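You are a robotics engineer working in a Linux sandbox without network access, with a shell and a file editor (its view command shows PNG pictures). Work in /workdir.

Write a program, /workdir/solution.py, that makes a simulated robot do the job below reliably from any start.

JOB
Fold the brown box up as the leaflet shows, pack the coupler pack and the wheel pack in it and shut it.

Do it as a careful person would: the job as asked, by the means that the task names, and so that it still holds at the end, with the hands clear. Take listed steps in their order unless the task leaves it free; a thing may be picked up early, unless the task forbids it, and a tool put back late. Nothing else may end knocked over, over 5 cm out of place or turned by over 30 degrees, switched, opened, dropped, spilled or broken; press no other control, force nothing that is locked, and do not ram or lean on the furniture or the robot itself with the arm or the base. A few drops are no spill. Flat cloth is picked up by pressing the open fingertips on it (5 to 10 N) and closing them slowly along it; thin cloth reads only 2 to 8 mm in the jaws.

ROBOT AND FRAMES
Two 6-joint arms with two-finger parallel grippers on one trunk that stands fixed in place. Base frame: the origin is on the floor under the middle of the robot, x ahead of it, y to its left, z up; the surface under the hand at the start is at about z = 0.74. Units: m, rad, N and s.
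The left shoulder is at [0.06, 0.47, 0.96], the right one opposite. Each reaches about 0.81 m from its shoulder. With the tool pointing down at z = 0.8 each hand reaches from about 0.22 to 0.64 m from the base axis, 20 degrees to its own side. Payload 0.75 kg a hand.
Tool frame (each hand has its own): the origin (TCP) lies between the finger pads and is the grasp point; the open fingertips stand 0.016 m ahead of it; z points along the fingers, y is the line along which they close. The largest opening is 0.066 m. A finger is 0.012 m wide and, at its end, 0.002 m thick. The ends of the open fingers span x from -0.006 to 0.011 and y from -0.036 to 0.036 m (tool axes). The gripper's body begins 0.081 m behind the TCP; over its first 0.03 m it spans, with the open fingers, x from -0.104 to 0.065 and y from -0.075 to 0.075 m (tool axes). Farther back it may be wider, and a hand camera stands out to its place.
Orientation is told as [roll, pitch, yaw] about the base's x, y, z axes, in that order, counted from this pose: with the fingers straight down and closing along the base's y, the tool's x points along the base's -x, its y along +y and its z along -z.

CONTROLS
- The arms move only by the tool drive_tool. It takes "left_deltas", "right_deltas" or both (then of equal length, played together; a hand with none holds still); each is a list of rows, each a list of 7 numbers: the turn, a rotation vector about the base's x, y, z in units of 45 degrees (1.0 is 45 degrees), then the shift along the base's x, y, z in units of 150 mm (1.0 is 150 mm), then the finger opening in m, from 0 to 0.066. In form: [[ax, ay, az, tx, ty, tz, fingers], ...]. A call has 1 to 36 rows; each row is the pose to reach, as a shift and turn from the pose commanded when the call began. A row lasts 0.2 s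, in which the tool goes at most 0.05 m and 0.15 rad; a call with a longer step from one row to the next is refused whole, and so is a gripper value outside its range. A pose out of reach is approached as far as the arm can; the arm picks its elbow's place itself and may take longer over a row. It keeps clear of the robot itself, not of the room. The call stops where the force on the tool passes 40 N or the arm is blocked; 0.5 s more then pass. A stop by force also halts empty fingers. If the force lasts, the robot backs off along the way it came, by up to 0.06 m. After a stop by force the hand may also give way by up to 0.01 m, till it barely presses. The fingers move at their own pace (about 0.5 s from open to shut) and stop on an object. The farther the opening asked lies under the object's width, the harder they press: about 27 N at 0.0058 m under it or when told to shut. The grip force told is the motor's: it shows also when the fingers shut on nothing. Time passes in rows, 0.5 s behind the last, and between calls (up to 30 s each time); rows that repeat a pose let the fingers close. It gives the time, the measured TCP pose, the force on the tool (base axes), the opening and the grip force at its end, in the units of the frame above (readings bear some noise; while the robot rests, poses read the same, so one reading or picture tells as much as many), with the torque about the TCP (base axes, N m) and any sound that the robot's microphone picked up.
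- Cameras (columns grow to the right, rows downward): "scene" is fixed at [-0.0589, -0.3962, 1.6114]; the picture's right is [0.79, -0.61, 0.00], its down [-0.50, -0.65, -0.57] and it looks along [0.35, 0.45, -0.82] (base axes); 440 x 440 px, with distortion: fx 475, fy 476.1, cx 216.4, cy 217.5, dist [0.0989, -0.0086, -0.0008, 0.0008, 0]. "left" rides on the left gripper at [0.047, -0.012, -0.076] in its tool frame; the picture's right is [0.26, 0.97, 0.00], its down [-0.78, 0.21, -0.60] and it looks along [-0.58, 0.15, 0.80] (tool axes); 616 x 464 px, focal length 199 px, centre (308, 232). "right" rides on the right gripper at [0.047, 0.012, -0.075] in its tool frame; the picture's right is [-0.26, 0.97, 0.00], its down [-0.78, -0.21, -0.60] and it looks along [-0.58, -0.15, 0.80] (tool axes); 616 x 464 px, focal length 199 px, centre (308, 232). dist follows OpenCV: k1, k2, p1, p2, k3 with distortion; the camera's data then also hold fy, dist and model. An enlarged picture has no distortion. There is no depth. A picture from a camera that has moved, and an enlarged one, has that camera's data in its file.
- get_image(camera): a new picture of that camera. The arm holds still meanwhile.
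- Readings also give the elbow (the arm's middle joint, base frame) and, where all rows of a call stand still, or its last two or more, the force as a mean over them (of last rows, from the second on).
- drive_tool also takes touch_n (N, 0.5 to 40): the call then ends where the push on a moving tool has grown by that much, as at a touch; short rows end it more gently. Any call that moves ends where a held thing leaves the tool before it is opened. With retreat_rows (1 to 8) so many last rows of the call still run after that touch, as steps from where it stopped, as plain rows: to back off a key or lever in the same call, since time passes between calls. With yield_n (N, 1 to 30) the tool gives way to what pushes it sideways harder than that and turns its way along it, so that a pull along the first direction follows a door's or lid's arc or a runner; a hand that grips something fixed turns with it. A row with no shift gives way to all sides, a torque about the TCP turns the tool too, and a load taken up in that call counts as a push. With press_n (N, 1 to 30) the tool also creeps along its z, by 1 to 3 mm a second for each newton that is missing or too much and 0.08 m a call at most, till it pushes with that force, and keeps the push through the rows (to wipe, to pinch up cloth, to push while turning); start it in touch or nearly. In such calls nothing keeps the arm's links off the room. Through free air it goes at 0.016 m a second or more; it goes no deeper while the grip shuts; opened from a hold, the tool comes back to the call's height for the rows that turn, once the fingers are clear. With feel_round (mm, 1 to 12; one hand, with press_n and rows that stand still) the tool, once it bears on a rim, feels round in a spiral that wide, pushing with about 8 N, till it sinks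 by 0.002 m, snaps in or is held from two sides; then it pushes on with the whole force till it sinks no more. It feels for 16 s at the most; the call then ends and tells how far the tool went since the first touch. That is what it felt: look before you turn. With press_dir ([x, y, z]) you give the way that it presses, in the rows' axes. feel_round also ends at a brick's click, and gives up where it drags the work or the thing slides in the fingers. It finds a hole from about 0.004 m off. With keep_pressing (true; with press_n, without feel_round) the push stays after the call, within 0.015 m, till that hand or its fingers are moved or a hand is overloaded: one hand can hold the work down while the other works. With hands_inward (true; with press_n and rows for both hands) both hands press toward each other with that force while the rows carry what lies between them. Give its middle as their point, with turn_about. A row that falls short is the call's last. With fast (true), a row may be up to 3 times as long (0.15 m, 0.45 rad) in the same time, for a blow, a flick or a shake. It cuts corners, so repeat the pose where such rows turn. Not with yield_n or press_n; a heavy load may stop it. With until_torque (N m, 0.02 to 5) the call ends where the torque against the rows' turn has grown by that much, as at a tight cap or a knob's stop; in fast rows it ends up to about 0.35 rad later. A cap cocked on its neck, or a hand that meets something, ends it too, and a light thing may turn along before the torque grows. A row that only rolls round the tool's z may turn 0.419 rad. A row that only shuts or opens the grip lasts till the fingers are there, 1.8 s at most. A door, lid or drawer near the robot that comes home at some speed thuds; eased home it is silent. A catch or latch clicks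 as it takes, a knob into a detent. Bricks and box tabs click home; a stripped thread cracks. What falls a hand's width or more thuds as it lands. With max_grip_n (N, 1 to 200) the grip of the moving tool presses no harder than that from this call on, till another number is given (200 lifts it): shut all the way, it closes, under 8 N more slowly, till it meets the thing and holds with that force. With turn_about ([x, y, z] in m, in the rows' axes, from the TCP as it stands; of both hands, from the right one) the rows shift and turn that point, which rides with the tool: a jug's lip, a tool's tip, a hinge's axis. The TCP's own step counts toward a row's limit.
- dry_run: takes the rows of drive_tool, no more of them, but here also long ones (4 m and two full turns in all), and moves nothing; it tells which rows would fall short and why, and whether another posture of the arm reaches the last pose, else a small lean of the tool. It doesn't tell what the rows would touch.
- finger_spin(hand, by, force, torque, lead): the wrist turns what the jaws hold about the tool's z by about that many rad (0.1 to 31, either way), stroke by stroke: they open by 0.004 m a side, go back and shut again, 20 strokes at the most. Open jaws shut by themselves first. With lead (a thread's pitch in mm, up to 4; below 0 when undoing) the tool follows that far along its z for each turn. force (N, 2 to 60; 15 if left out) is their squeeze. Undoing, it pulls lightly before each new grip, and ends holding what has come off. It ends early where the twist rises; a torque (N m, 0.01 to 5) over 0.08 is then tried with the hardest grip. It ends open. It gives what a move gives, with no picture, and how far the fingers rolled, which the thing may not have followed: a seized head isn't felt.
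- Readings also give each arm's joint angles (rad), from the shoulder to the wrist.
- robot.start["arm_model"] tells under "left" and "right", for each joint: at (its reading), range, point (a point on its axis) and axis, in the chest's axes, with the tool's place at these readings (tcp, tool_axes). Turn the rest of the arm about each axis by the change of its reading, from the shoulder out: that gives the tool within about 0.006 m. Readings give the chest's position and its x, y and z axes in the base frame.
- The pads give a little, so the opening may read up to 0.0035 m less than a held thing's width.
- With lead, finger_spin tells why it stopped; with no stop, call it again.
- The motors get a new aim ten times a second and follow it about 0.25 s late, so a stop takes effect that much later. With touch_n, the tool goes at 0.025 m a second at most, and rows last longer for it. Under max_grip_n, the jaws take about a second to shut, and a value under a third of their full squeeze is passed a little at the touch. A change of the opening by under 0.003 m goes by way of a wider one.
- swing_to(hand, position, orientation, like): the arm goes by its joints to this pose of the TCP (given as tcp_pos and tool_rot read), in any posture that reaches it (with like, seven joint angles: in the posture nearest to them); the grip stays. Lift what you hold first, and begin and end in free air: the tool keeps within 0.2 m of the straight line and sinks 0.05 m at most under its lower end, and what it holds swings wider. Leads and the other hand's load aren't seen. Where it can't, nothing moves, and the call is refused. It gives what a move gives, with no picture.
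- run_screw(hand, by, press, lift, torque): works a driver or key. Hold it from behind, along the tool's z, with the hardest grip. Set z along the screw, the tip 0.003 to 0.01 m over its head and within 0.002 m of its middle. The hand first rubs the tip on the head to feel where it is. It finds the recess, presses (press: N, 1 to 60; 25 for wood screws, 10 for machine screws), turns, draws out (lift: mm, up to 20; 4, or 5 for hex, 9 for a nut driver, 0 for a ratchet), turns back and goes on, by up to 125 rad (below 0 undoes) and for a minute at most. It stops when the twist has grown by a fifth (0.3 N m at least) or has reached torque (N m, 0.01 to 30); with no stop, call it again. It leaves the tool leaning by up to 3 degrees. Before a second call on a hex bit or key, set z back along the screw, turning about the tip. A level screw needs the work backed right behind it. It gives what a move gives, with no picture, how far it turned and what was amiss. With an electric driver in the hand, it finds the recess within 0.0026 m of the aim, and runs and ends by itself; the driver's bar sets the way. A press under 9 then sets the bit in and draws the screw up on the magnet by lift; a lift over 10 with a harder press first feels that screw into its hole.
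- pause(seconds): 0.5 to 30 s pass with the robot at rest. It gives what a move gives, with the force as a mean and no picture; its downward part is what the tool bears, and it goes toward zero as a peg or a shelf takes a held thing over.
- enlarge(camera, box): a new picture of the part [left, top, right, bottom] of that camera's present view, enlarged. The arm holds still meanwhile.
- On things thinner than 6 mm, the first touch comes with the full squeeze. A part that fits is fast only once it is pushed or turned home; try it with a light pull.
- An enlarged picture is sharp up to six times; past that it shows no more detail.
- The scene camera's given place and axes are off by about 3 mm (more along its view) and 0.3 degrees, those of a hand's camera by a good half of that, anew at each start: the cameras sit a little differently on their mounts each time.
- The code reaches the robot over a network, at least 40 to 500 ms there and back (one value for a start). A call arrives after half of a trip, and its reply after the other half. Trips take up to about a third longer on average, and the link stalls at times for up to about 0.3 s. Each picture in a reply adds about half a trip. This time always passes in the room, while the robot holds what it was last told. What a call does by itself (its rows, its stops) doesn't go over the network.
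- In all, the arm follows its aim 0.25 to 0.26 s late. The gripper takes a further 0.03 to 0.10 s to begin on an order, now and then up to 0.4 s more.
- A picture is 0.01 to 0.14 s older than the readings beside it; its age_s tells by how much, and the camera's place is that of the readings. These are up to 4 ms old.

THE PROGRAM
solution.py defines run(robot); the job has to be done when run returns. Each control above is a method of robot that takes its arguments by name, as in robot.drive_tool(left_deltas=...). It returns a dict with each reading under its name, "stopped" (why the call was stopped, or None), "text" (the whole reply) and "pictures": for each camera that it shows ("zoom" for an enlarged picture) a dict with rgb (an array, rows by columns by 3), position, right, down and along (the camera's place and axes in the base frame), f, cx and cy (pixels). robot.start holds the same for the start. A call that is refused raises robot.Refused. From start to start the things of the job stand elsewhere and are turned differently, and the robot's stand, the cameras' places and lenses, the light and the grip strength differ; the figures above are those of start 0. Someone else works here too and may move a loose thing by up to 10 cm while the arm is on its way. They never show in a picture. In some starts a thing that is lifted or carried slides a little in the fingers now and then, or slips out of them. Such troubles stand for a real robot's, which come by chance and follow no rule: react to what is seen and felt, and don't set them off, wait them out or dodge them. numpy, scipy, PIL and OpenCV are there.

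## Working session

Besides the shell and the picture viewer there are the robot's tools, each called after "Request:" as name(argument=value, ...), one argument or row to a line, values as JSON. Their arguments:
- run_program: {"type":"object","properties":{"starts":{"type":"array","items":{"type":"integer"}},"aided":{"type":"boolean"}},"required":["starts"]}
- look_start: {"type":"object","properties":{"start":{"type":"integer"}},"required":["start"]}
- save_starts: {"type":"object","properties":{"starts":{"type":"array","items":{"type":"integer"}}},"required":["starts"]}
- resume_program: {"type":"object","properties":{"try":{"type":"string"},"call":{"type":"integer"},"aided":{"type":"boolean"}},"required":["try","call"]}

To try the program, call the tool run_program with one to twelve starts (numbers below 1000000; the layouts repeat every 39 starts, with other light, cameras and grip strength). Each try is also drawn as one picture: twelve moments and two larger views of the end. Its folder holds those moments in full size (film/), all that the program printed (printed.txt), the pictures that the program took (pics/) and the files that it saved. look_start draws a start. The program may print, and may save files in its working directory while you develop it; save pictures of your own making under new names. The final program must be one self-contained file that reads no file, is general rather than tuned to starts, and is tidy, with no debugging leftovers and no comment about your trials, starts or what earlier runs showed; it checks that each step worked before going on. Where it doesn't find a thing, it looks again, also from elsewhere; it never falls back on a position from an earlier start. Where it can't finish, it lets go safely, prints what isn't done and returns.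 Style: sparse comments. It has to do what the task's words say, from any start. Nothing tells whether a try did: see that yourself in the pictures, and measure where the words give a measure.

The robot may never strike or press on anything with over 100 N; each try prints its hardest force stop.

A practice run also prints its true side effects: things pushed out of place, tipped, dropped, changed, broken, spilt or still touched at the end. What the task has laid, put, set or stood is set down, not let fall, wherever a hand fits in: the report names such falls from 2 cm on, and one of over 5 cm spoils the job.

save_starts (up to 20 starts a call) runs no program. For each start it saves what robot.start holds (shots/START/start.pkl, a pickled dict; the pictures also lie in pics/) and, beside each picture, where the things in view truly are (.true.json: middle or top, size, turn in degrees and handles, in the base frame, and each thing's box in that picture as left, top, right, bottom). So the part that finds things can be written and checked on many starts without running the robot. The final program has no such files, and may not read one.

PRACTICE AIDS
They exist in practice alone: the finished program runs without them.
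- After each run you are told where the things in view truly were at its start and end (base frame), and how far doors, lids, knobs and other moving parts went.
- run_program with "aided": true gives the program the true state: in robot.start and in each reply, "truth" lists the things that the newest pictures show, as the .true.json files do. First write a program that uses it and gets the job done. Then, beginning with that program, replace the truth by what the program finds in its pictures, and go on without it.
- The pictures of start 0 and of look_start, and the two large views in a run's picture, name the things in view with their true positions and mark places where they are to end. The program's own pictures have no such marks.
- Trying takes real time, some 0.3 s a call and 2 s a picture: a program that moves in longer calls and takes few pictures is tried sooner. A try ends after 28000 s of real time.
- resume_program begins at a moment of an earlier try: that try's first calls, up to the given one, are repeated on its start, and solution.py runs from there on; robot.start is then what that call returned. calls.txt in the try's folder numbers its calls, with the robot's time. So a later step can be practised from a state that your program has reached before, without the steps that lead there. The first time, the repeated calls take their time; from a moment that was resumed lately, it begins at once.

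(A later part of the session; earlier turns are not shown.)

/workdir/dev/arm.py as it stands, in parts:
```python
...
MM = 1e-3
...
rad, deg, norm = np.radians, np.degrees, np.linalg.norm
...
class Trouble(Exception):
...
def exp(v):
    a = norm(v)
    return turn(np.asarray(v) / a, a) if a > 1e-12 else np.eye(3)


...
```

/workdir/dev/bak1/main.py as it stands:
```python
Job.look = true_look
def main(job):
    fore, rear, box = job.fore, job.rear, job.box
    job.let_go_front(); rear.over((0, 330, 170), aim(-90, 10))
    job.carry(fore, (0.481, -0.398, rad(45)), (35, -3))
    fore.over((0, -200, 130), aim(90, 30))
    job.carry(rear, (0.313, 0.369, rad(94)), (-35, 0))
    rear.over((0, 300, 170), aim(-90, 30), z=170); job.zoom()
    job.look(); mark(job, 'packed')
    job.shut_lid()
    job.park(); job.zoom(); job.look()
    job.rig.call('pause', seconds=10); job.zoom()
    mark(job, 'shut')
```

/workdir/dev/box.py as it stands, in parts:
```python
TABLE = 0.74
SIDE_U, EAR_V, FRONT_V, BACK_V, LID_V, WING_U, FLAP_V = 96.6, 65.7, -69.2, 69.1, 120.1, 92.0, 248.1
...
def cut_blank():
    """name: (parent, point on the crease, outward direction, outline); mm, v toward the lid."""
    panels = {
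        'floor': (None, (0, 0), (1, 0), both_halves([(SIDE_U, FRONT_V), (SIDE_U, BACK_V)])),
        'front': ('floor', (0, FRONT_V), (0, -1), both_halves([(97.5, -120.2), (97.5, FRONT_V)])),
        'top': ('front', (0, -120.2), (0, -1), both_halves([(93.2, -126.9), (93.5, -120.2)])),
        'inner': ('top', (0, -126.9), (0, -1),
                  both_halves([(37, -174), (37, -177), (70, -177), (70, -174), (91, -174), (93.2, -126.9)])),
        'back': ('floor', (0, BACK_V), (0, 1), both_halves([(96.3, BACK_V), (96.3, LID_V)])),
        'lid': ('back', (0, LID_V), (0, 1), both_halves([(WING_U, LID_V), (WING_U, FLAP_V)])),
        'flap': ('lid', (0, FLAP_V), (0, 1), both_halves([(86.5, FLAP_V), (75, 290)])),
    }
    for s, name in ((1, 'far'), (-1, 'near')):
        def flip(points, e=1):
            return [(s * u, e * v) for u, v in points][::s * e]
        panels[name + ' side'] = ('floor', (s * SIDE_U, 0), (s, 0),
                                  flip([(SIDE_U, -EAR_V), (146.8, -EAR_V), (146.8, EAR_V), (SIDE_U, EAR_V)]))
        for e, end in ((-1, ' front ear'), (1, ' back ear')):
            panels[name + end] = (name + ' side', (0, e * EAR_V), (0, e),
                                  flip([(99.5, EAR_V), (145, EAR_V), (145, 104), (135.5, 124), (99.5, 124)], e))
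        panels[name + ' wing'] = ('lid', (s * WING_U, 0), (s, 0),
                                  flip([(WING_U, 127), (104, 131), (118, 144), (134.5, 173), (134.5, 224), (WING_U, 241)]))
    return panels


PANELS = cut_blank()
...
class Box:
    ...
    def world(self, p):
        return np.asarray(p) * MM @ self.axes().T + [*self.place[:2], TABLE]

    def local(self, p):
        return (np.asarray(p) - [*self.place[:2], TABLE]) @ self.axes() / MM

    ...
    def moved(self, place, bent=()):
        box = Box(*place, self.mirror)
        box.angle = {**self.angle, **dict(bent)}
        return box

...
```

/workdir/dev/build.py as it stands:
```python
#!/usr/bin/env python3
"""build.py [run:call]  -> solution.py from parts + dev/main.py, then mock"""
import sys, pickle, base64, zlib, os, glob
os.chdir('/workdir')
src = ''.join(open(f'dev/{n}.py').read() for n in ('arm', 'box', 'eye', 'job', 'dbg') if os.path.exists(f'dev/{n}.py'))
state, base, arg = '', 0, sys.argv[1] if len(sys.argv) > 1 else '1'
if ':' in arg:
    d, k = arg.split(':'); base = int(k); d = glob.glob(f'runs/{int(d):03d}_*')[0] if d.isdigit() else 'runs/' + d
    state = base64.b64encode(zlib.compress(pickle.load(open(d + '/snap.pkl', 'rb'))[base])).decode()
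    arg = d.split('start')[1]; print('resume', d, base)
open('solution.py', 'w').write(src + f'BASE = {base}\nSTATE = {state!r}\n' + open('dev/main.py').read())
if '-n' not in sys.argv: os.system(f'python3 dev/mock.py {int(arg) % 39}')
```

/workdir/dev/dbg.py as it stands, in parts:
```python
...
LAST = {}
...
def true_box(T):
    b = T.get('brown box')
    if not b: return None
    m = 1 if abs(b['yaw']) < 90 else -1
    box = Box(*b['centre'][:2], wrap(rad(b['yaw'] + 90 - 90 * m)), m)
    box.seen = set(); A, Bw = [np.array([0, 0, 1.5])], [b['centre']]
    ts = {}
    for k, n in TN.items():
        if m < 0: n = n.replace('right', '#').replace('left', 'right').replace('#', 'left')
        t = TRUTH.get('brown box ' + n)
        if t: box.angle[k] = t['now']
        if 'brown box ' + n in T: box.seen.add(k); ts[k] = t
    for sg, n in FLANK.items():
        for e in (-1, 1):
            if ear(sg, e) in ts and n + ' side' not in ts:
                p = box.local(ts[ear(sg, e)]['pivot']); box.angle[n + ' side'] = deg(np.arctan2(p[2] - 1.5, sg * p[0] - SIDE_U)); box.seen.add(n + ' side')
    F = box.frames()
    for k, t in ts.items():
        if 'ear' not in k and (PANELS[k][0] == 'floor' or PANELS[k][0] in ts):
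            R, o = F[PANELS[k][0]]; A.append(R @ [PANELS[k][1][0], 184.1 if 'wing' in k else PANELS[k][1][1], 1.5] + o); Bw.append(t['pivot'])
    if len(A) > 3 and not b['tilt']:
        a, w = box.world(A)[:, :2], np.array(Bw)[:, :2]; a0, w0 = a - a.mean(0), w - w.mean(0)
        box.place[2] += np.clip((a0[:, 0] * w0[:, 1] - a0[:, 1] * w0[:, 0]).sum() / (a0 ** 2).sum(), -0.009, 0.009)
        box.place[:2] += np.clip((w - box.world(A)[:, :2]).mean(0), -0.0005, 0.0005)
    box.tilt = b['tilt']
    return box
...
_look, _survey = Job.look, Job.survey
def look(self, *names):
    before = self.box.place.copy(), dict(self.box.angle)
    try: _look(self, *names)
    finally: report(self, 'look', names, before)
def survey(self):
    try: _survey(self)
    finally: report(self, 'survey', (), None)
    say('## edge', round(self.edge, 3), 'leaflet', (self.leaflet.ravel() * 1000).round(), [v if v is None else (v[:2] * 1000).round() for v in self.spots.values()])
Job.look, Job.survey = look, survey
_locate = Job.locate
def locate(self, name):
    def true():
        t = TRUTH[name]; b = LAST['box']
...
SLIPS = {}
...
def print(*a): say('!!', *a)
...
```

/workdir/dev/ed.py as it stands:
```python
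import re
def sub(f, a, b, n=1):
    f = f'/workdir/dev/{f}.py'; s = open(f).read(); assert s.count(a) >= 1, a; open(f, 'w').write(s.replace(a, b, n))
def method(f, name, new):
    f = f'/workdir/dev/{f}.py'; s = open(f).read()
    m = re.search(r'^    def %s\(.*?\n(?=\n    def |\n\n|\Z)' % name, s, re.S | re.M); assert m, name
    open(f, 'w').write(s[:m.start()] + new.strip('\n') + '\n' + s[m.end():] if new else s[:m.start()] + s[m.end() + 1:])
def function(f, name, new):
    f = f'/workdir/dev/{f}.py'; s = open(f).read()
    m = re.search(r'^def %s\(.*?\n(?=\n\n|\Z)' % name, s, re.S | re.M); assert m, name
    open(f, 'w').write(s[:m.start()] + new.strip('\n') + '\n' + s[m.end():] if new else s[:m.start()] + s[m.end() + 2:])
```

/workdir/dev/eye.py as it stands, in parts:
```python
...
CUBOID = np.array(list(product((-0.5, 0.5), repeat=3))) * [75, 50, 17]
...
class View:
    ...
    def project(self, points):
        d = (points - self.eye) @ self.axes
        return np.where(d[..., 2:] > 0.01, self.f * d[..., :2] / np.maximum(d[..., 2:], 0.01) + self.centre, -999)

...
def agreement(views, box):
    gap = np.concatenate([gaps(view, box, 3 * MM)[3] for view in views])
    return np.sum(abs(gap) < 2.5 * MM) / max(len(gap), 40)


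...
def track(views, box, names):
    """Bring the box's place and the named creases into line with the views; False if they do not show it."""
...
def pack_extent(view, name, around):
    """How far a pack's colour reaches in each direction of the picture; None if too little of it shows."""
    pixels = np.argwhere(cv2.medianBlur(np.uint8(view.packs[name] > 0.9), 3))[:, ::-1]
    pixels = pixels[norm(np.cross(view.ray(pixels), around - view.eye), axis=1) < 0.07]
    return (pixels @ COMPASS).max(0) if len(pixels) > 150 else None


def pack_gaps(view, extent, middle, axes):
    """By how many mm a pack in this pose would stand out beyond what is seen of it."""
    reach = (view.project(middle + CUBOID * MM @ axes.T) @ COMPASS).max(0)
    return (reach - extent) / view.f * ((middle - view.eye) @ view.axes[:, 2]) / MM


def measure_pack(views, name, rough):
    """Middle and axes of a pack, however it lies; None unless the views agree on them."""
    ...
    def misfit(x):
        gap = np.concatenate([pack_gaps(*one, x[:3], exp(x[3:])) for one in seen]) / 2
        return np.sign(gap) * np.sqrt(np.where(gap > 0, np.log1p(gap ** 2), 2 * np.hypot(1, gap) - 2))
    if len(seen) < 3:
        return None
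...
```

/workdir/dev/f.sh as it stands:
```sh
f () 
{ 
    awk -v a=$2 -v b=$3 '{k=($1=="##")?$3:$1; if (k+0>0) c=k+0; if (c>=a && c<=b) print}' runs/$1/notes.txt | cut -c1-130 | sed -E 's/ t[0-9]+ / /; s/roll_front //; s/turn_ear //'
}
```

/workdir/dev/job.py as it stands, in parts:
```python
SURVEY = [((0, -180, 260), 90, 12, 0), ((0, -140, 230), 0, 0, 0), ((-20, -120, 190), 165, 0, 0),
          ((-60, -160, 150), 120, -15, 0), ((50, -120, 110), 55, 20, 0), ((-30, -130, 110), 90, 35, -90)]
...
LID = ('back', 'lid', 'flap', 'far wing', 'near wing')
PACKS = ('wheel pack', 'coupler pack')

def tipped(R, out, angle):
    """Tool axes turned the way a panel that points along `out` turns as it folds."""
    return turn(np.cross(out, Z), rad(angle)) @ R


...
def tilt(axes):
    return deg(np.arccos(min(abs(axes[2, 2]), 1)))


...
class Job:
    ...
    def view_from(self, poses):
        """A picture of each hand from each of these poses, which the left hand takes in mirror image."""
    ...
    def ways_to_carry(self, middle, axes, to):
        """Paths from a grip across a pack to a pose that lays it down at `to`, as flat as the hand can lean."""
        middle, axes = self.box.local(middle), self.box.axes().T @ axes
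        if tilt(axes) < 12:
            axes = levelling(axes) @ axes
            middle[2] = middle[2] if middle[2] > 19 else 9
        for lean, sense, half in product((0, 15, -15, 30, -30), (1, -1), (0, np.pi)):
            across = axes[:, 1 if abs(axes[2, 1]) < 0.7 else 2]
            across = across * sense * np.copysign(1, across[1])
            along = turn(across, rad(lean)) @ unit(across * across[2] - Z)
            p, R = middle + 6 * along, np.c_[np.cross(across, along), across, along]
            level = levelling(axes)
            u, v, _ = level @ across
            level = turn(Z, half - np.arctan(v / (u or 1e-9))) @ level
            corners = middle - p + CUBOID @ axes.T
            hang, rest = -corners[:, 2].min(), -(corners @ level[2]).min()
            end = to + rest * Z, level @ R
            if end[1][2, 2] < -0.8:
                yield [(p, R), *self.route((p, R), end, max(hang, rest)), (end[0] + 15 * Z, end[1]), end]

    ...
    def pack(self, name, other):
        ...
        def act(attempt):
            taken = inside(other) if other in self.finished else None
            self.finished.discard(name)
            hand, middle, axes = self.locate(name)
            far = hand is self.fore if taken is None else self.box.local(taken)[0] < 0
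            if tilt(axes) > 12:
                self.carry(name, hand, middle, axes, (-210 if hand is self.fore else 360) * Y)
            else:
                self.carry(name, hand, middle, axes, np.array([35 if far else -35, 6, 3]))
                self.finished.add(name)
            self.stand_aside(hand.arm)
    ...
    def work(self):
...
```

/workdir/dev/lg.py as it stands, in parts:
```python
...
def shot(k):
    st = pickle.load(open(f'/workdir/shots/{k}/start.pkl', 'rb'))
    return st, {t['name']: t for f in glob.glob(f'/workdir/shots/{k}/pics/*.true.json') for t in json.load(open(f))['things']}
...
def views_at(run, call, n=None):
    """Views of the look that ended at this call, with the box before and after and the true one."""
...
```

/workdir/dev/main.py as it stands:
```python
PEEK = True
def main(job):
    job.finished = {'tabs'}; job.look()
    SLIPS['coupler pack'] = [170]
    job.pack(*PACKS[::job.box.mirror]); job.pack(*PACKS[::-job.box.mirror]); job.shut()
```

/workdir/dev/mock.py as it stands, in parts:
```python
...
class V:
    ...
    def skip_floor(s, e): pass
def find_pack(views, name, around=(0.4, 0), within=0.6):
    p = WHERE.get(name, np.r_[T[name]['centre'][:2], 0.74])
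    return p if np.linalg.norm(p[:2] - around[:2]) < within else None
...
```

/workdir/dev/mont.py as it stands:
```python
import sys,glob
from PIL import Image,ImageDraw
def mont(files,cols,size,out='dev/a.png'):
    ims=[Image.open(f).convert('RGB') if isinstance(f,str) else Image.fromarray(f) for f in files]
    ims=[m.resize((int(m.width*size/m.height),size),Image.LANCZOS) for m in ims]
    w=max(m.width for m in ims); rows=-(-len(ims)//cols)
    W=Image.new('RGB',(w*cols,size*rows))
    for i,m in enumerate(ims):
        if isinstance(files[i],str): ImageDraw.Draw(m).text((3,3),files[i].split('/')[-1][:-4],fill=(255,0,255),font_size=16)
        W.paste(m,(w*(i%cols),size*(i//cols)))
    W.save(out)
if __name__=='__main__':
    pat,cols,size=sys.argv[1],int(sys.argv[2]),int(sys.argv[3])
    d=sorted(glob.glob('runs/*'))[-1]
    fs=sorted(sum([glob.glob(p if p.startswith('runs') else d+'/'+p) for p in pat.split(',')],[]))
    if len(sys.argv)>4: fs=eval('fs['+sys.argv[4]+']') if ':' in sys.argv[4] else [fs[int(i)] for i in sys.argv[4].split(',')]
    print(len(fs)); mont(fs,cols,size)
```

View /workdir/dev/a.png

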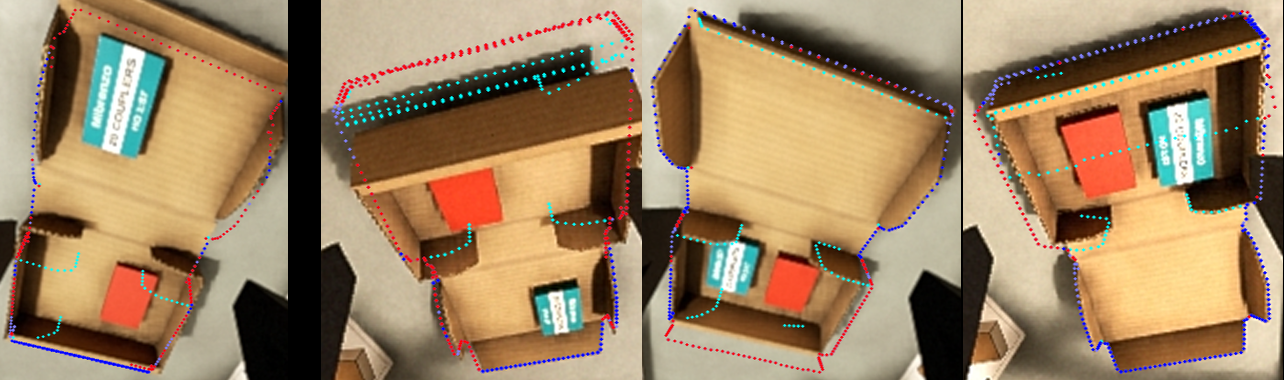

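```bash
cd /workdir/dev && PYTHONPATH=.:$PYTHONPATH python3 - <<'P'
from ed import *
sub('box', "'floor': (None, (0, 0), (1, 0),", "'floor': (None, (0, BACK_V), (0, -1),")
sub('box', "'back': ('floor', (0, BACK_V)", "'back': (None, (0, BACK_V)")
sub('dbg', "(PANELS[k][0] == 'floor' or", "(PANELS[k][0] in ('floor', None) or")
method('job', 'look', '''
    def look(self, *names):
        """Measure where the box is and how far the named creases are bent; failing that, whether it has tipped."""
        self.views, self.angle['floor'] = [], 0
        for pose in SURVEY[:3]:
            self.views += self.view_from([pose])
            for view in self.views:
                view.skip_floor(self.edge + 0.01)
            if any(track(self.views, self.box, free) for free in (names, sorted({'floor', *LID, *names}))):
                return
        raise Trouble('the box was lost from sight')
''')
P
cat > t8.py <<'P'
from lg import *
V,names,b0,b1,bt=views_at('059_start415',309-229)
for v in V: v.skip_floor(0.21)
for free in (names, sorted({'floor', *LID, *names})):
    b=b0.moved(b0.place); ok=track(V[:2],b,free); print(ok,agreement(V[:2],b),[(n,round(b.angle[n])) for n in free],(b.place-bt.place)*1000)
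ims=[]
for call,name,p in ((251,'wheel pack',(64,-104)),(268,'wheel pack',(0,-245)),(286,'coupler pack',(-63,503)),(328,'coupler pack',(-34,197)),(345,'coupler pack',(-50,196))):
    V=views_at('059_start415',call-229,3); rough=find_pack(V,name,b0.world([*p,0]),0.16)
    t=time.time(); c,A=measure_pack(V,name,rough); t=time.time()-t
    print(call,b0.local(c),round(tilt(A)),round(t,1))
    for v in V:
        g=pack_gaps(v,pack_extent(v,name,rough),c,A); print('   ',*[f'{x:.0f}' for x in g])
        im=cv2.resize(v.rgb,None,fx=4,fy=4,interpolation=cv2.INTER_CUBIC); P=(v.project(c+CUBOID*MM@A.T)+.5)*4
        m=cv2.resize(np.uint8(v.packs[name]>0.9),None,fx=4,fy=4,interpolation=cv2.INTER_NEAREST); cv2.drawContours(im,cv2.findContours(m,0,1)[0],-1,(255,255,0),1)
        for q in P: cv2.circle(im,tuple(np.int32(q)),4,(255,0,255),-1)
        ims.append(cv2.getRectSubPix(im,(420,420),tuple(P.mean(0))))
mont(ims[0::3]+ims[1::3]+ims[2::3],5,250,'a.png')
P
python3 t8.py
```

```text
False 0.11497326203208556 [('back', 28), ('lid', 1), ('flap', 66)] [ 3.1 -7.6  8.4]
True 0.8583877995642701 [('back', 1), ('far wing', 89), ('flap', 66), ('floor', 16), ('lid', -2), ('near wing', 92)] [ 2.8 -5.7  6.6]
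251 [ 64.4 -98.9  35.7] 89 0.3
    -1 -0 -0 -0 -0 -1 0 0 1 2 1 0 -1 1 1 0 1 0 -1 -0 0 0 -0 -0
    1 1 0 0 -0 -1 -0 -0 -0 1 0 -1 1 1 1 1 -0 -1 -0 0 0 1 0 -0
    0 0 0 1 0 0 0 0 1 1 1 -1 1 -2 -1 -0 -0 -1 1 2 3 4 3 3
268 [   0.4 -241.1    6.4] 7 0.3
    0 -0 0 1 1 -1 0 0 0 0 -0 -1 1 0 0 0 -1 -1 1 1 1 1 0 -1
    1 2 2 2 2 -0 1 2 2 2 0 1 3 2 1 1 -1 -1 -0 -0 -0 -0 -0 -1
    -0 0 0 -1 -0 -0 0 0 0 0 -0 -1 -0 0 0 1 0 -1 1 1 2 2 1 -0
286 [-59.6 505.1   7.7] 10 0.3
    1 1 -0 1 1 1 0 -0 1 2 1 -0 -1 -1 -1 0 0 1 1 1 -0 -0 0 1
    -1 -1 -1 0 1 1 1 1 1 0 1 2 2 0 -0 1 1 1 1 -0 -1 -1 -1 -1
    4 3 1 2 2 1 1 -0 -2 1 1 1 1 -0 -1 0 1 1 1 1 1 2 3 3
328 [-31.1 201.1  12.3] 25 0.3
    0 2 -0 1 1 1 1 0 1 1 1 -0 -1 1 0 1 1 0 0 -1 -0 1 0 0
    3 6 -0 -2 -2 -0 1 1 2 4 4 4 4 1 1 1 0 0 -0 -1 -0 -0 -1 0
    1 2 2 3 3 2 2 0 -0 -1 -2 -3 2 5 3 0 -0 0 1 -0 0 1 1 1
345 [-60.1 198.5   7.5] 6 0.3
    -0 1 1 2 2 1 0 0 1 2 1 0 -0 -1 -0 0 0 0 0 -1 0 1 0 0
    -2 -1 0 1 1 0 1 2 2 2 2 2 3 5 5 5 4 2 1 0 1 1 -0 -1
    5 3 3 1 1 0 -0 -1 1 1 1 0 -0 -2 -0 0 1 1 1 -0 2 3 4 4
```

View /workdir/dev/a.png

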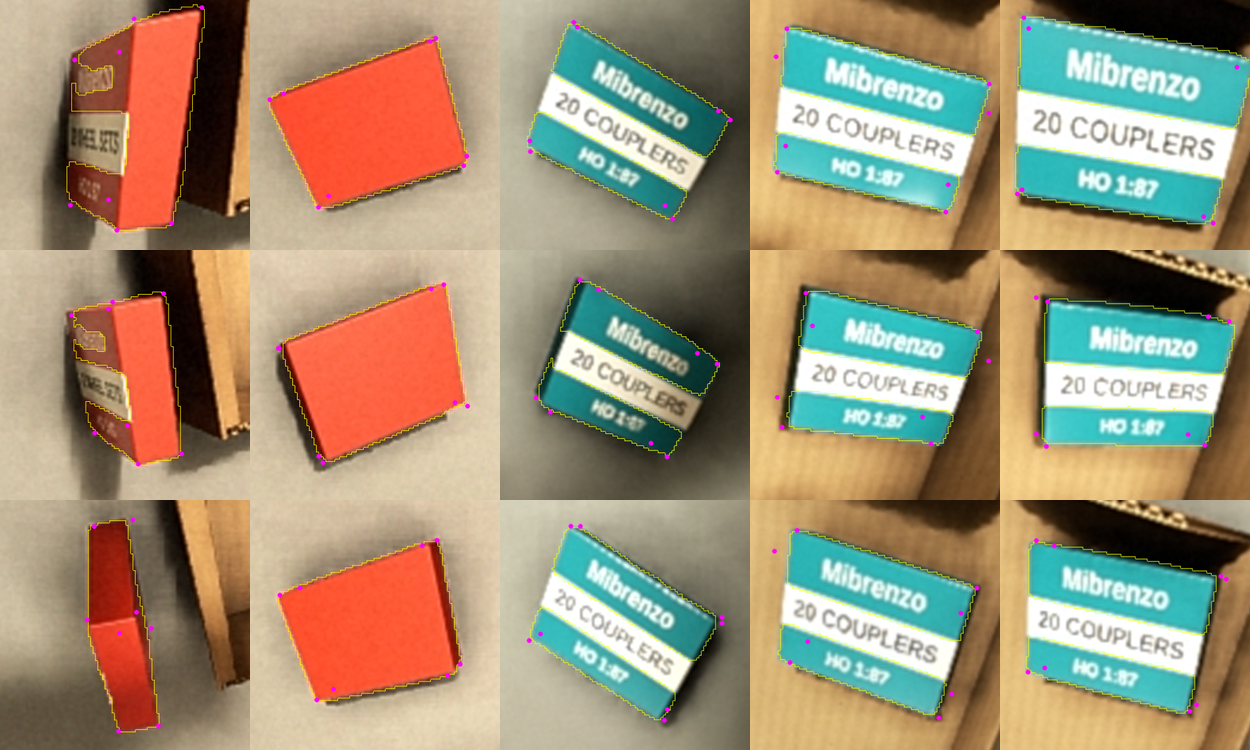

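```bash
cd /workdir/dev && PYTHONPATH=.:$PYTHONPATH python3 - <<'P'
from ed import *
sub('eye', """        return np.sign(gap) * np.sqrt(np.where(gap > 0, np.log1p(gap ** 2), 2 * np.hypot(1, gap) - 2))
""", """        sunk = np.minimum((x[2] - TABLE) / MM + CUBOID @ exp(x[3:])[2], 0)
        return np.r_[np.sign(gap) * np.sqrt(np.where(gap > 0, np.log1p(gap ** 2), 2 * np.hypot(1, gap) - 2)), sunk]
""")
sub('job', "if tilt(axes) < 12:", "if tilt(axes) < FLAT:")
sub('job', "if tilt(axes) > 12:", "if tilt(axes) >= FLAT:")
sub('job', "PACKS = (", "FLAT = 15\nPACKS = (")
P
python3 t8.py | grep -v '^   '; . ./f.sh; cd ..; f 059_start415 233 262 | grep -v pic | cut -c1-100 | head -24
```

```text
False 0.11497326203208556 [('back', 28), ('lid', 1), ('flap', 66)] [ 3.1 -7.6  8.4]
True 0.8583877995642701 [('back', 1), ('far wing', 89), ('flap', 66), ('floor', 16), ('lid', -2), ('near wing', 92)] [ 2.8 -5.7  6.6]
251 [ 64.  -99.3  37.4] 88 0.3
268 [   0.3 -240.4    8. ] 0 0.3
286 [-59.6 504.3   8.2] 0 0.3
328 [-32.3 201.2   8.5] 0 0.3
345 [-60.1 198.2   8.4] 0 0.3
233 locate l: e -3,4,-1 F 8,-2,2 w65.9/0 r: e -0,-1,-0 F -10,-2,0 w65.7/0
244 overview l: e -0,2,-1 F 6,-3,2 w65.9/0 r: e 1,-0,-1 F 8,3,1 w65.7/0
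246 locate r: e 0,-1,1 F -8,-7,-1 w65.7/0
248 locate r: e -0,-0,-1 F 10,6,-1 w65.7/0
250 locate r: e -0,3,1 F -6,-9,-2 w65.7/0
== 251 w [ 65. -99.  36.] yaw 23 tilt 89 true [  64. -104.   37.] yaw 81 tilt 90
252 carry r: e -0,-0,0 F 2,2,3 w65.7/0
254 carry r: e 0,-1,-0 F 2,2,2 w65.7/0
256 carry r: e 1,-1,-0 F 6,4,11 w49.1/27
257 carry r: e 0,-0,-2 F 1,1,3 w49.1/27
258 carry r: e 0,-2,-3 F -1,-0,6 w49.1/27
259 achieve r: e 1,1,-3 F 1,0,-5 w66.0/0
## look 262 at 368 -14 -2.5 err 3.3 -4.7 0.1 q0.86/2
```

```bash
cd /workdir/dev && python3 - <<'P'
from lg import *
plan={31:([-69],[100]),32:([-45],[235]),33:([-95,-20],[66]),34:([-58],[35]),35:([-80],[130]),36:([-35],[80])}
d={tuple(shot(k)[1]['brown box']['centre'][:2]):v for k,v in plan.items()}
open('main.py','w').write(f'''PEEK = True
PLAN = {d!r}
def main(job):
    key = min(PLAN, key=lambda k: norm(LAST['box'].place[:2] - k))
    if norm(LAST['box'].place[:2] - key) < 0.003: SLIPS.update(zip(PACKS, PLAN[key]))
    job.work()
''')
P
cd ..; python3 dev/build.py 37
```

```text
fold_side/raise_side:914 hands -6@13/15
fold_lid/raise_back:1114 hands -4@15/36
fold_lid/let_go_front:1085 hands -4@0/24
 mock 624 s
```

Request:
run_program(
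  starts=[421,422,423,424,425,426],
  aided=true,
)

```text
start 421: the program ran to its end; ended at 1695 s after 742 calls; force stops 0; side effects: coupler pack was dropped, not set down; coupler pack was let fall 12 cm into its place; picture: runs/060_start421/film.png
truly, at the start (base frame, m): brown box middle [0.416, -0.182, 0.741], turned -15.0 degrees; coupler pack middle [0.339, 0.307, 0.748], turned -158.0 degrees; brown box inside top [0.416, -0.18, 0.743], turned -15.0 degrees; wheel pack middle [0.291, -0.415, 0.748], turned 173.0 degrees; brown box inner wall middle [0.377, -0.329, 0.741], turned to -0.0 degrees (shut 90.0, open 0.0); brown box wall top middle [0.384, -0.301, 0.741], turned to -0.0 degrees (shut 90.0, open 0.0); brown box front wall middle [0.391, -0.273, 0.741], turned to -0.0 degrees (shut 90.0, open 0.0); brown box right front ear middle [0.509, -0.305, 0.741], turned to -0.0 degrees (shut 90.0, open 0.0); brown box left front ear middle [0.273, -0.243, 0.741], turned to -0.0 degrees (shut 90.0, open 0.0); brown box right side middle [0.534, -0.213, 0.741], turned to 0.0 degrees (shut 90.0, open 0.0); brown box left lid wing middle [0.356, 0.028, 0.741], turned to 0.0 degrees (shut 90.0, open 0.0); brown box left back ear middle [0.322, -0.06, 0.741], turned to 0.0 degrees (shut 90.0, open 0.0); brown box left side middle [0.297, -0.151, 0.741], turned to 0.0 degrees (shut 90.0, open 0.0); brown box lid middle [0.462, -0.004, 0.741], turned to -0.0 degrees (shut 90.0, open 0.0); brown box back wall middle [0.44, -0.09, 0.741], turned to -0.0 degrees (shut 90.0, open 0.0); brown box right back ear middle [0.557, -0.122, 0.741], turned to 0.0 degrees (shut 90.0, open 0.0)
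truly, at the end (base frame, m): brown box middle [0.364, -0.007, 0.741], turned -2.0 degrees; coupler pack middle [0.335, 0.099, 0.769], turned -99.0 degrees; brown box inside top [0.364, -0.005, 0.743], turned -2.0 degrees; wheel pack middle [0.398, -0.003, 0.751], turned -92.0 degrees; brown box lid flap middle [0.372, 0.225, 0.835], turned to 67.8 degrees (shut 90.0, open 0.0); brown box left lid wing middle [0.278, 0.166, 0.807], turned to 90.9 degrees (shut 90.0, open 0.0); brown box wall top middle [0.362, -0.073, 0.793], turned to 89.4 degrees (shut 90.0, open 0.0); brown box lid middle [0.37, 0.167, 0.788], turned to -0.5 degrees (shut 90.0, open 0.0); brown box right lid wing middle [0.462, 0.159, 0.807], turned to 89.0 degrees (shut 90.0, open 0.0); brown box front wall middle [0.361, -0.076, 0.767], turned to 89.4 degrees (shut 90.0, open 0.0); brown box inner wall middle [0.362, -0.069, 0.767], turned to 89.8 degrees (shut 90.0, open 0.0); brown box left side middle [0.268, -0.003, 0.767], turned to 90.1 degrees (shut 90.0, open 0.0); brown box right side middle [0.46, -0.01, 0.767], turned to 90.1 degrees (shut 90.0, open 0.0); brown box back wall middle [0.367, 0.085, 0.752], turned to 24.3 degrees (shut 90.0, open 0.0); brown box left back ear middle [0.298, 0.061, 0.767], turned to 89.7 degrees (shut 90.0, open 0.0); brown box right back ear middle [0.434, 0.058, 0.767], turned to 87.1 degrees (shut 90.0, open 0.0)
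truly, parts that move: brown box inner wall turns from 90 (shut) to 0 (open) degrees: -0 at the start, -0 to 109.6 on the way, 89.8 at the end; brown box wall top turns from 90 (shut) to 0 (open) degrees: -0 at the start, -0.1 to 97.4 on the way, 89.4 at the end; brown box front wall turns from 90 (shut) to 0 (open) degrees: -0 at the start, -2.9 to 90.6 on the way, 89.4 at the end; brown box right front ear turns from 90 (shut) to 0 (open) degrees: -0 at the start, -71.8 to 142.2 on the way, 89.6 at the end; brown box left front ear turns from 90 (shut) to 0 (open) degrees: -0 at the start, -69.8 to 142.8 on the way, 89.6 at the end; brown box right side turns from 90 (shut) to 0 (open) degrees: 0 at the start, 0 to 158.9 on the way, 90.1 at the end; brown box left lid wing turns from 90 (shut) to 0 (open) degrees: 0 at the start, 0 to 153.4 on the way, 90.9 at the end; brown box left back ear turns from 90 (shut) to 0 (open) degrees: 0 at the start, -69.7 to 149.3 on the way, 89.7 at the end

start 422: the program ran to its end; ended at 950 s after 411 calls; force stops 0; side effects: wheel pack was dropped, not set down; wheel pack was let fall 3 cm into its place; picture: runs/060_start422/film.png
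truly, at the start (base frame, m): brown box middle [0.384, -0.003, 0.741], turned -8.0 degrees; coupler pack middle [0.401, 0.362, 0.748], turned -105.0 degrees; brown box inside top [0.385, -0.001, 0.743], turned -8.0 degrees; wheel pack middle [0.274, -0.239, 0.748], turned -89.0 degrees; brown box left back ear middle [0.276, 0.107, 0.741], turned to 0.0 degrees (shut 90.0, open 0.0); brown box inner wall middle [0.363, -0.154, 0.741], turned to -0.0 degrees (shut 90.0, open 0.0); brown box wall top middle [0.367, -0.125, 0.741], turned to -0.0 degrees (shut 90.0, open 0.0); brown box front wall middle [0.371, -0.097, 0.741], turned to -0.0 degrees (shut 90.0, open 0.0); brown box left front ear middle [0.25, -0.08, 0.741], turned to -0.0 degrees (shut 90.0, open 0.0); brown box left side middle [0.263, 0.014, 0.741], turned to 0.0 degrees (shut 90.0, open 0.0); brown box left lid wing middle [0.3, 0.198, 0.741], turned to 0.0 degrees (shut 90.0, open 0.0); brown box back wall middle [0.397, 0.091, 0.741], turned to -0.0 degrees (shut 90.0, open 0.0); brown box lid middle [0.41, 0.18, 0.741], turned to -0.0 degrees (shut 90.0, open 0.0); brown box right front ear middle [0.492, -0.114, 0.741], turned to -0.0 degrees (shut 90.0, open 0.0); brown box right side middle [0.505, -0.02, 0.741], turned to 0.0 degrees (shut 90.0, open 0.0); brown box lid flap middle [0.422, 0.264, 0.741], turned to 0.0 degrees (shut 90.0, open 0.0)
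truly, at the end (base frame, m): brown box middle [0.358, -0.009, 0.741], turned -2.0 degrees; brown box inside top [0.358, -0.008, 0.743], turned -2.0 degrees; wheel pack middle [0.394, 0.009, 0.751], turned 88.0 degrees; brown box lid flap middle [0.368, 0.212, 0.853], turned to 66.1 degrees (shut 90.0, open 0.0); brown box left lid wing middle [0.273, 0.156, 0.818], turned to 90.8 degrees (shut 90.0, open 0.0); brown box lid middle [0.365, 0.159, 0.8], turned to -0.0 degrees (shut 90.0, open 0.0); brown box wall top middle [0.356, -0.075, 0.793], turned to 87.0 degrees (shut 90.0, open 0.0); brown box right lid wing middle [0.457, 0.148, 0.818], turned to 90.4 degrees (shut 90.0, open 0.0); brown box front wall middle [0.355, -0.079, 0.767], turned to 89.4 degrees (shut 90.0, open 0.0); brown box inner wall middle [0.356, -0.071, 0.768], turned to 92.2 degrees (shut 90.0, open 0.0); brown box left side middle [0.262, -0.005, 0.767], turned to 89.9 degrees (shut 90.0, open 0.0); brown box back wall middle [0.362, 0.082, 0.754], turned to 30.4 degrees (shut 90.0, open 0.0); brown box right side middle [0.455, -0.013, 0.767], turned to 89.8 degrees (shut 90.0, open 0.0); brown box left back ear middle [0.293, 0.061, 0.767], turned to 86.8 degrees (shut 90.0, open 0.0); brown box right back ear middle [0.429, 0.054, 0.767], turned to 88.1 degrees (shut 90.0, open 0.0)
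truly, parts that move: brown box left back ear turns from 90 (shut) to 0 (open) degrees: 0 at the start, -63.5 to 147.9 on the way, 86.8 at the end; brown box inner wall turns from 90 (shut) to 0 (open) degrees: -0 at the start, -0.1 to 109.6 on the way, 92.2 at the end; brown box wall top turns from 90 (shut) to 0 (open) degrees: -0 at the start, -0.4 to 97.2 on the way, 87 at the end; brown box front wall turns from 90 (shut) to 0 (open) degrees: -0 at the start, -2.3 to 90.6 on the way, 89.4 at the end; brown box left front ear turns from 90 (shut) to 0 (open) degrees: -0 at the start, -63.5 to 143.3 on the way, 89.6 at the end; brown box left side turns from 90 (shut) to 0 (open) degrees: 0 at the start, 0 to 156.3 on the way, 89.9 at the end; brown box left lid wing turns from 90 (shut) to 0 (open) degrees: 0 at the start, 0 to 153.4 on the way, 90.8 at the end; brown box back wall turns from 90 (shut) to 0 (open) degrees: -0 at the start, -2.5 to 84.4 on the way, 30.4 at the end

start 423: the program ran to its end; ended at 928 s after 374 calls; force stops 0; side effects: wheel pack was dropped, not set down; wheel pack was let fall 6 cm into its place; picture: runs/060_start423/film.png
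truly, at the start (base frame, m): brown box middle [0.366, -0.149, 0.741], turned 1.0 degrees; coupler pack middle [0.304, 0.261, 0.748], turned 98.0 degrees; brown box inside top [0.366, -0.147, 0.743], turned 1.0 degrees; wheel pack middle [0.507, -0.342, 0.748], turned -86.0 degrees; brown box inner wall middle [0.37, -0.301, 0.741], turned to -0.0 degrees (shut 90.0, open 0.0); brown box wall top middle [0.369, -0.273, 0.741], turned to -0.0 degrees (shut 90.0, open 0.0); brown box front wall middle [0.368, -0.244, 0.741], turned to -0.0 degrees (shut 90.0, open 0.0); brown box right front ear middle [0.49, -0.241, 0.741], turned to -0.0 degrees (shut 90.0, open 0.0); brown box left front ear middle [0.246, -0.247, 0.741], turned to -0.0 degrees (shut 90.0, open 0.0); brown box left lid wing middle [0.25, 0.035, 0.741], turned to 0.0 degrees (shut 90.0, open 0.0); brown box lid middle [0.361, 0.035, 0.741], turned to -0.0 degrees (shut 90.0, open 0.0); brown box right side middle [0.488, -0.146, 0.741], turned to 0.0 degrees (shut 90.0, open 0.0); brown box lid flap middle [0.359, 0.12, 0.741], turned to 0.0 degrees (shut 90.0, open 0.0); brown box left back ear middle [0.242, -0.058, 0.741], turned to 0.0 degrees (shut 90.0, open 0.0); brown box back wall middle [0.364, -0.054, 0.741], turned to -0.0 degrees (shut 90.0, open 0.0); brown box left side middle [0.244, -0.152, 0.741], turned to 0.0 degrees (shut 90.0, open 0.0)
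truly, at the end (base frame, m): brown box wall top middle [0.362, -0.059, 0.793], turned to 89.0 degrees (shut 90.0, open 0.0); brown box front wall middle [0.362, -0.063, 0.767], turned to 89.4 degrees (shut 90.0, open 0.0); brown box inner wall middle [0.362, -0.056, 0.768], turned to 90.2 degrees (shut 90.0, open 0.0); brown box lid flap middle [0.363, -0.051, 0.768], turned to 85.8 degrees (shut 90.0, open 0.0); brown box lid middle [0.367, 0.014, 0.791], turned to 93.9 degrees (shut 90.0, open 0.0); brown box left lid wing middle [0.275, 0.017, 0.772], turned to 90.6 degrees (shut 90.0, open 0.0); brown box back wall middle [0.371, 0.077, 0.767], turned to 87.6 degrees (shut 90.0, open 0.0); brown box right side middle [0.463, 0.0, 0.767], turned to 89.7 degrees (shut 90.0, open 0.0); brown box left side middle [0.27, 0.013, 0.767], turned to 90.0 degrees (shut 90.0, open 0.0); box leaflet middle [0.681, -0.151, 0.873], turned -81.0 degrees
truly, parts that move: brown box inner wall turns from 90 (shut) to 0 (open) degrees: -0 at the start, -0 to 109.7 on the way, 90.2 at the end; brown box wall top turns from 90 (shut) to 0 (open) degrees: -0 at the start, -0 to 97.2 on the way, 89 at the end; brown box front wall turns from 90 (shut) to 0 (open) degrees: -0 at the start, -3.9 to 90.6 on the way, 89.4 at the end; brown box right front ear turns from 90 (shut) to 0 (open) degrees: -0 at the start, -39.5 to 142.7 on the way, 89.6 at the end; brown box left front ear turns from 90 (shut) to 0 (open) degrees: -0 at the start, -67 to 142.5 on the way, 89.6 at the end; brown box left lid wing turns from 90 (shut) to 0 (open) degrees: 0 at the start, 0 to 154.3 on the way, 90.6 at the end; brown box lid turns from 90 (shut) to 0 (open) degrees: -0 at the start, -10.3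 to 94.3 on the way, 93.9 at the end; brown box right side turns from 90 (shut) to 0 (open) degrees: 0 at the start, 0 to 149.6 on the way, 89.7 at the end

start 424: the program ran to its end; ended at 1005 s after 399 calls; force stops 0; side effects: coupler pack was dropped, not set down; coupler pack was let fall 5 cm into its place; picture: runs/060_start424/film.png
truly, at the start (base frame, m): brown box middle [0.386, -0.103, 0.741], turned -3.0 degrees; coupler pack middle [0.477, 0.303, 0.748], turned -16.0 degrees; brown box inside top [0.386, -0.102, 0.743], turned -3.0 degrees; wheel pack middle [0.624, -0.408, 0.748], turned 154.0 degrees; brown box lid middle [0.394, 0.081, 0.741], turned to -0.0 degrees (shut 90.0, open 0.0); brown box left lid wing middle [0.283, 0.089, 0.741], turned to 0.0 degrees (shut 90.0, open 0.0); brown box back wall middle [0.39, -0.009, 0.741], turned to -0.0 degrees (shut 90.0, open 0.0); brown box lid flap middle [0.398, 0.166, 0.741], turned to 0.0 degrees (shut 90.0, open 0.0); brown box left back ear middle [0.268, -0.003, 0.741], turned to 0.0 degrees (shut 90.0, open 0.0); brown box right lid wing middle [0.505, 0.079, 0.741], turned to 0.0 degrees (shut 90.0, open 0.0); brown box right back ear middle [0.512, -0.015, 0.741], turned to 0.0 degrees (shut 90.0, open 0.0); brown box left side middle [0.263, -0.098, 0.741], turned to 0.0 degrees (shut 90.0, open 0.0); brown box front wall middle [0.381, -0.198, 0.741], turned to -0.0 degrees (shut 90.0, open 0.0); brown box left front ear middle [0.259, -0.192, 0.741], turned to -0.0 degrees (shut 90.0, open 0.0); brown box wall top middle [0.38, -0.227, 0.741], turned to -0.0 degrees (shut 90.0, open 0.0); brown box right front ear middle [0.503, -0.204, 0.741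], turned to -0.0 degrees (shut 90.0, open 0.0)
truly, at the end (base frame, m): brown box middle [0.377, -0.009, 0.741], turned -2.0 degrees; coupler pack middle [0.356, 0.038, 0.77], turned -108.0 degrees; brown box inside top [0.377, -0.008, 0.743], turned -2.0 degrees; wheel pack middle [0.403, -0.008, 0.751], turned 88.0 degrees; brown box lid flap middle [0.384, 0.211, 0.854], turned to 67.9 degrees (shut 90.0, open 0.0); brown box left lid wing middle [0.29, 0.155, 0.818], turned to 91.1 degrees (shut 90.0, open 0.0); brown box lid middle [0.382, 0.159, 0.8], turned to -0.3 degrees (shut 90.0, open 0.0); brown box wall top middle [0.375, -0.075, 0.793], turned to 89.5 degrees (shut 90.0, open 0.0); brown box right lid wing middle [0.474, 0.149, 0.818], turned to 90.1 degrees (shut 90.0, open 0.0); brown box front wall middle [0.374, -0.079, 0.767], turned to 89.4 degrees (shut 90.0, open 0.0); brown box inner wall middle [0.375, -0.071, 0.767], turned to 89.7 degrees (shut 90.0, open 0.0); brown box left side middle [0.28, -0.006, 0.767], turned to 90.0 degrees (shut 90.0, open 0.0); brown box right side middle [0.473, -0.012, 0.767], turned to 90.1 degrees (shut 90.0, open 0.0); brown box back wall middle [0.38, 0.082, 0.755], turned to 30.8 degrees (shut 90.0, open 0.0); brown box left back ear middle [0.311, 0.061, 0.767], turned to 85.2 degrees (shut 90.0, open 0.0); brown box right back ear middle [0.447, 0.055, 0.767], turned to 87.9 degrees (shut 90.0, open 0.0)
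truly, parts that move: brown box lid turns from 90 (shut) to 0 (open) degrees: -0 at the start, -5.7 to 6.4 on the way, -0.3 at the end; brown box left lid wing turns from 90 (shut) to 0 (open) degrees: 0 at the start, 0 to 153.7 on the way, 91.1 at the end; brown box back wall turns from 90 (shut) to 0 (open) degrees: -0 at the start, -3.1 to 86.1 on the way, 30.8 at the end; brown box lid flap turns from 90 (shut) to 0 (open) degrees: 0 at the start, -26.6 to 118.7 on the way, 67.9 at the end; brown box left back ear turns from 90 (shut) to 0 (open) degrees: 0 at the start, -61.3 to 149.8 on the way, 85.2 at the end; brown box right lid wing turns from 90 (shut) to 0 (open) degrees: 0 at the start, 0 to 152.1 on the way, 90.1 at the end; brown box right back ear turns from 90 (shut) to 0 (open) degrees: 0 at the start, -72.7 to 149.5 on the way, 87.9 at the end; brown box left side turns from 90 (shut) to 0 (open) degrees: 0 at the start, 0 to 155.6 on the way, 90 at the end

start 425: the program ran to its end; ended at 1358 s after 716 calls; force stops 0; side effects: coupler pack was dropped, not set down; coupler pack was let fall 11 cm into its place; picture: runs/060_start425/film.png
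truly, at the start (base frame, m): brown box middle [0.364, -0.037, 0.741], turned 35.0 degrees; coupler pack middle [0.4, 0.344, 0.748], turned -22.0 degrees; brown box inside top [0.363, -0.036, 0.743], turned 35.0 degrees; wheel pack middle [0.321, -0.347, 0.748], turned 103.0 degrees; brown box back wall middle [0.309, 0.04, 0.741], turned to -0.0 degrees (shut 90.0, open 0.0); brown box right back ear middle [0.409, 0.11, 0.741], turned to 0.0 degrees (shut 90.0, open 0.0); brown box lid middle [0.257, 0.113, 0.741], turned to -0.0 degrees (shut 90.0, open 0.0); brown box right lid wing middle [0.346, 0.18, 0.741], turned to 0.0 degrees (shut 90.0, open 0.0); brown box inner wall middle [0.452, -0.161, 0.741], turned to -0.0 degrees (shut 90.0, open 0.0); brown box right side middle [0.464, 0.033, 0.741], turned to -0.0 degrees (shut 90.0, open 0.0); brown box wall top middle [0.436, -0.138, 0.741], turned to -0.0 degrees (shut 90.0, open 0.0); brown box left front ear middle [0.32, -0.185, 0.741], turned to -0.0 degrees (shut 90.0, open 0.0); brown box lid flap middle [0.208, 0.182, 0.741], turned to 0.0 degrees (shut 90.0, open 0.0); brown box front wall middle [0.419, -0.115, 0.741], turned to -0.0 degrees (shut 90.0, open 0.0); brown box left back ear middle [0.21, -0.031, 0.741], turned to 0.0 degrees (shut 90.0, open 0.0); brown box left lid wing middle [0.165, 0.051, 0.741], turned to 0.0 degrees (shut 90.0, open 0.0)
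truly, at the end (base frame, m): brown box middle [0.36, -0.015, 0.741], turned 0.0 degrees; coupler pack middle [0.325, 0.112, 0.774], turned -90.0 degrees; brown box inside top [0.36, -0.013, 0.743], turned 0.0 degrees; wheel pack middle [0.392, -0.009, 0.751], turned 90.0 degrees; brown box lid flap middle [0.358, 0.224, 0.824], turned to 66.0 degrees (shut 90.0, open 0.0); brown box wall top middle [0.361, -0.081, 0.793], turned to 86.8 degrees (shut 90.0, open 0.0); brown box lid middle [0.359, 0.162, 0.782], turned to -0.9 degrees (shut 90.0, open 0.0); brown box left lid wing middle [0.267, 0.158, 0.8], turned to 90.7 degrees (shut 90.0, open 0.0); brown box right lid wing middle [0.451, 0.159, 0.8], turned to 89.8 degrees (shut 90.0, open 0.0); brown box front wall middle [0.361, -0.084, 0.767], turned to 89.4 degrees (shut 90.0, open 0.0); brown box inner wall middle [0.361, -0.077, 0.768], turned to 92.4 degrees (shut 90.0, open 0.0); brown box left side middle [0.263, -0.016, 0.767], turned to 89.7 degrees (shut 90.0, open 0.0); brown box right side middle [0.457, -0.014, 0.767], turned to 89.2 degrees (shut 90.0, open 0.0); brown box back wall middle [0.359, 0.078, 0.751], turned to 20.8 degrees (shut 90.0, open 0.0); brown box right back ear middle [0.428, 0.053, 0.767], turned to 86.8 degrees (shut 90.0, open 0.0); brown box left back ear middle [0.291, 0.051, 0.767], turned to 87.4 degrees (shut 90.0, open 0.0)
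truly, parts that move: brown box back wall turns from 90 (shut) to 0 (open) degrees: -0 at the start, -1.9 to 86.6 on the way, 20.8 at the end; brown box right back ear turns from 90 (shut) to 0 (open) degrees: 0 at the start, -28.2 to 148.2 on the way, 86.8 at the end; brown box lid turns from 90 (shut) to 0 (open) degrees: -0 at the start, -5.2 to 5.9 on the way, -0.9 at the end; brown box right lid wing turns from 90 (shut) to 0 (open) degrees: 0 at the start, 0 to 152 on the way, 89.8 at the end; brown box inner wall turns from 90 (shut) to 0 (open) degrees: -0 at the start, -0 to 109.4 on the way, 92.4 at the end; brown box right side turns from 90 (shut) to 0 (open) degrees: -0 at the start, -0 to 147 on the way, 89.2 at the end; brown box wall top turns from 90 (shut) to 0 (open) degrees: -0 at the start, -0.3 to 97.3 on the way, 86.8 at the end; brown box left front ear turns from 90 (shut) to 0 (open) degrees: -0 at the start, -72.3 to 143.6 on the way, 89.6 at the end

start 426: the program ran to its end; ended at 890 s after 380 calls; force stops 0; side effects: wheel pack was dropped, not set down; wheel pack was let fall 5 cm into its place; picture: runs/060_start426/film.png
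truly, at the start (base frame, m): brown box middle [0.387, 0.026, 0.741], turned -25.0 degrees; coupler pack middle [0.569, 0.377, 0.748], turned -59.0 degrees; brown box inside top [0.388, 0.027, 0.743], turned -25.0 degrees; wheel pack middle [0.316, -0.22, 0.748], turned -59.0 degrees; brown box left lid wing middle [0.365, 0.243, 0.741], turned to 0.0 degrees (shut 90.0, open 0.0); brown box left back ear middle [0.316, 0.163, 0.741], turned to 0.0 degrees (shut 90.0, open 0.0); brown box inner wall middle [0.324, -0.112, 0.741], turned to -0.0 degrees (shut 90.0, open 0.0); brown box wall top middle [0.336, -0.086, 0.741], turned to -0.0 degrees (shut 90.0, open 0.0); brown box front wall middle [0.348, -0.06, 0.741], turned to -0.0 degrees (shut 90.0, open 0.0); brown box left front ear middle [0.237, -0.009, 0.741], turned to -0.0 degrees (shut 90.0, open 0.0); brown box lid middle [0.465, 0.193, 0.741], turned to -0.0 degrees (shut 90.0, open 0.0); brown box back wall middle [0.427, 0.112, 0.741], turned to -0.0 degrees (shut 90.0, open 0.0); brown box lid flap middle [0.5, 0.27, 0.741], turned to 0.0 degrees (shut 90.0, open 0.0); brown box left side middle [0.277, 0.077, 0.741], turned to 0.0 degrees (shut 90.0, open 0.0); brown box right front ear middle [0.458, -0.111, 0.741], turned to -0.0 degrees (shut 90.0, open 0.0); brown box right lid wing middle [0.567, 0.149, 0.741], turned to 0.0 degrees (shut 90.0, open 0.0)
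truly, at the end (base frame, m): brown box wall top middle [0.355, -0.088, 0.793], turned to 88.7 degrees (shut 90.0, open 0.0); brown box front wall middle [0.355, -0.091, 0.767], turned to 89.4 degrees (shut 90.0, open 0.0); brown box lid flap middle [0.355, -0.08, 0.77], turned to 86.5 degrees (shut 90.0, open 0.0); brown box inner wall middle [0.355, -0.084, 0.768], turned to 90.5 degrees (shut 90.0, open 0.0); brown box lid middle [0.354, -0.015, 0.792], turned to 93.2 degrees (shut 90.0, open 0.0); brown box left lid wing middle [0.263, -0.018, 0.772], turned to 90.1 degrees (shut 90.0, open 0.0); brown box left side middle [0.258, -0.022, 0.767], turned to 90.1 degrees (shut 90.0, open 0.0); brown box right side middle [0.451, -0.022, 0.767], turned to 90.1 degrees (shut 90.0, open 0.0); brown box back wall middle [0.354, 0.048, 0.767], turned to 87.6 degrees (shut 90.0, open 0.0)
truly, parts that move: brown box left lid wing turns from 90 (shut) to 0 (open) degrees: 0 at the start, 0 to 153.5 on the way, 90.1 at the end; brown box left back ear turns from 90 (shut) to 0 (open) degrees: 0 at the start, -67.6 to 149.6 on the way, 89.5 at the end; brown box inner wall turns from 90 (shut) to 0 (open) degrees: -0 at the start, -0 to 109.4 on the way, 90.5 at the end; brown box wall top turns from 90 (shut) to 0 (open) degrees: -0 at the start, -0.1 to 97.3 on the way, 88.7 at the end; brown box front wall turns from 90 (shut) to 0 (open) degrees: -0 at the start, -2.6 to 90.5 on the way, 89.4 at the end; brown box left front ear turns from 90 (shut) to 0 (open) degrees: -0 at the start, -67.7 to 143.5 on the way, 89.6 at the end; brown box lid turns from 90 (shut) to 0 (open) degrees: -0 at the start, -4.9 to 93.6 on the way, 93.2 at the end; brown box back wall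 turns from 90 (shut) to 0 (open) degrees: -0 at the start, -4.3 to 90.5 on the way, 87.6 at the end
```

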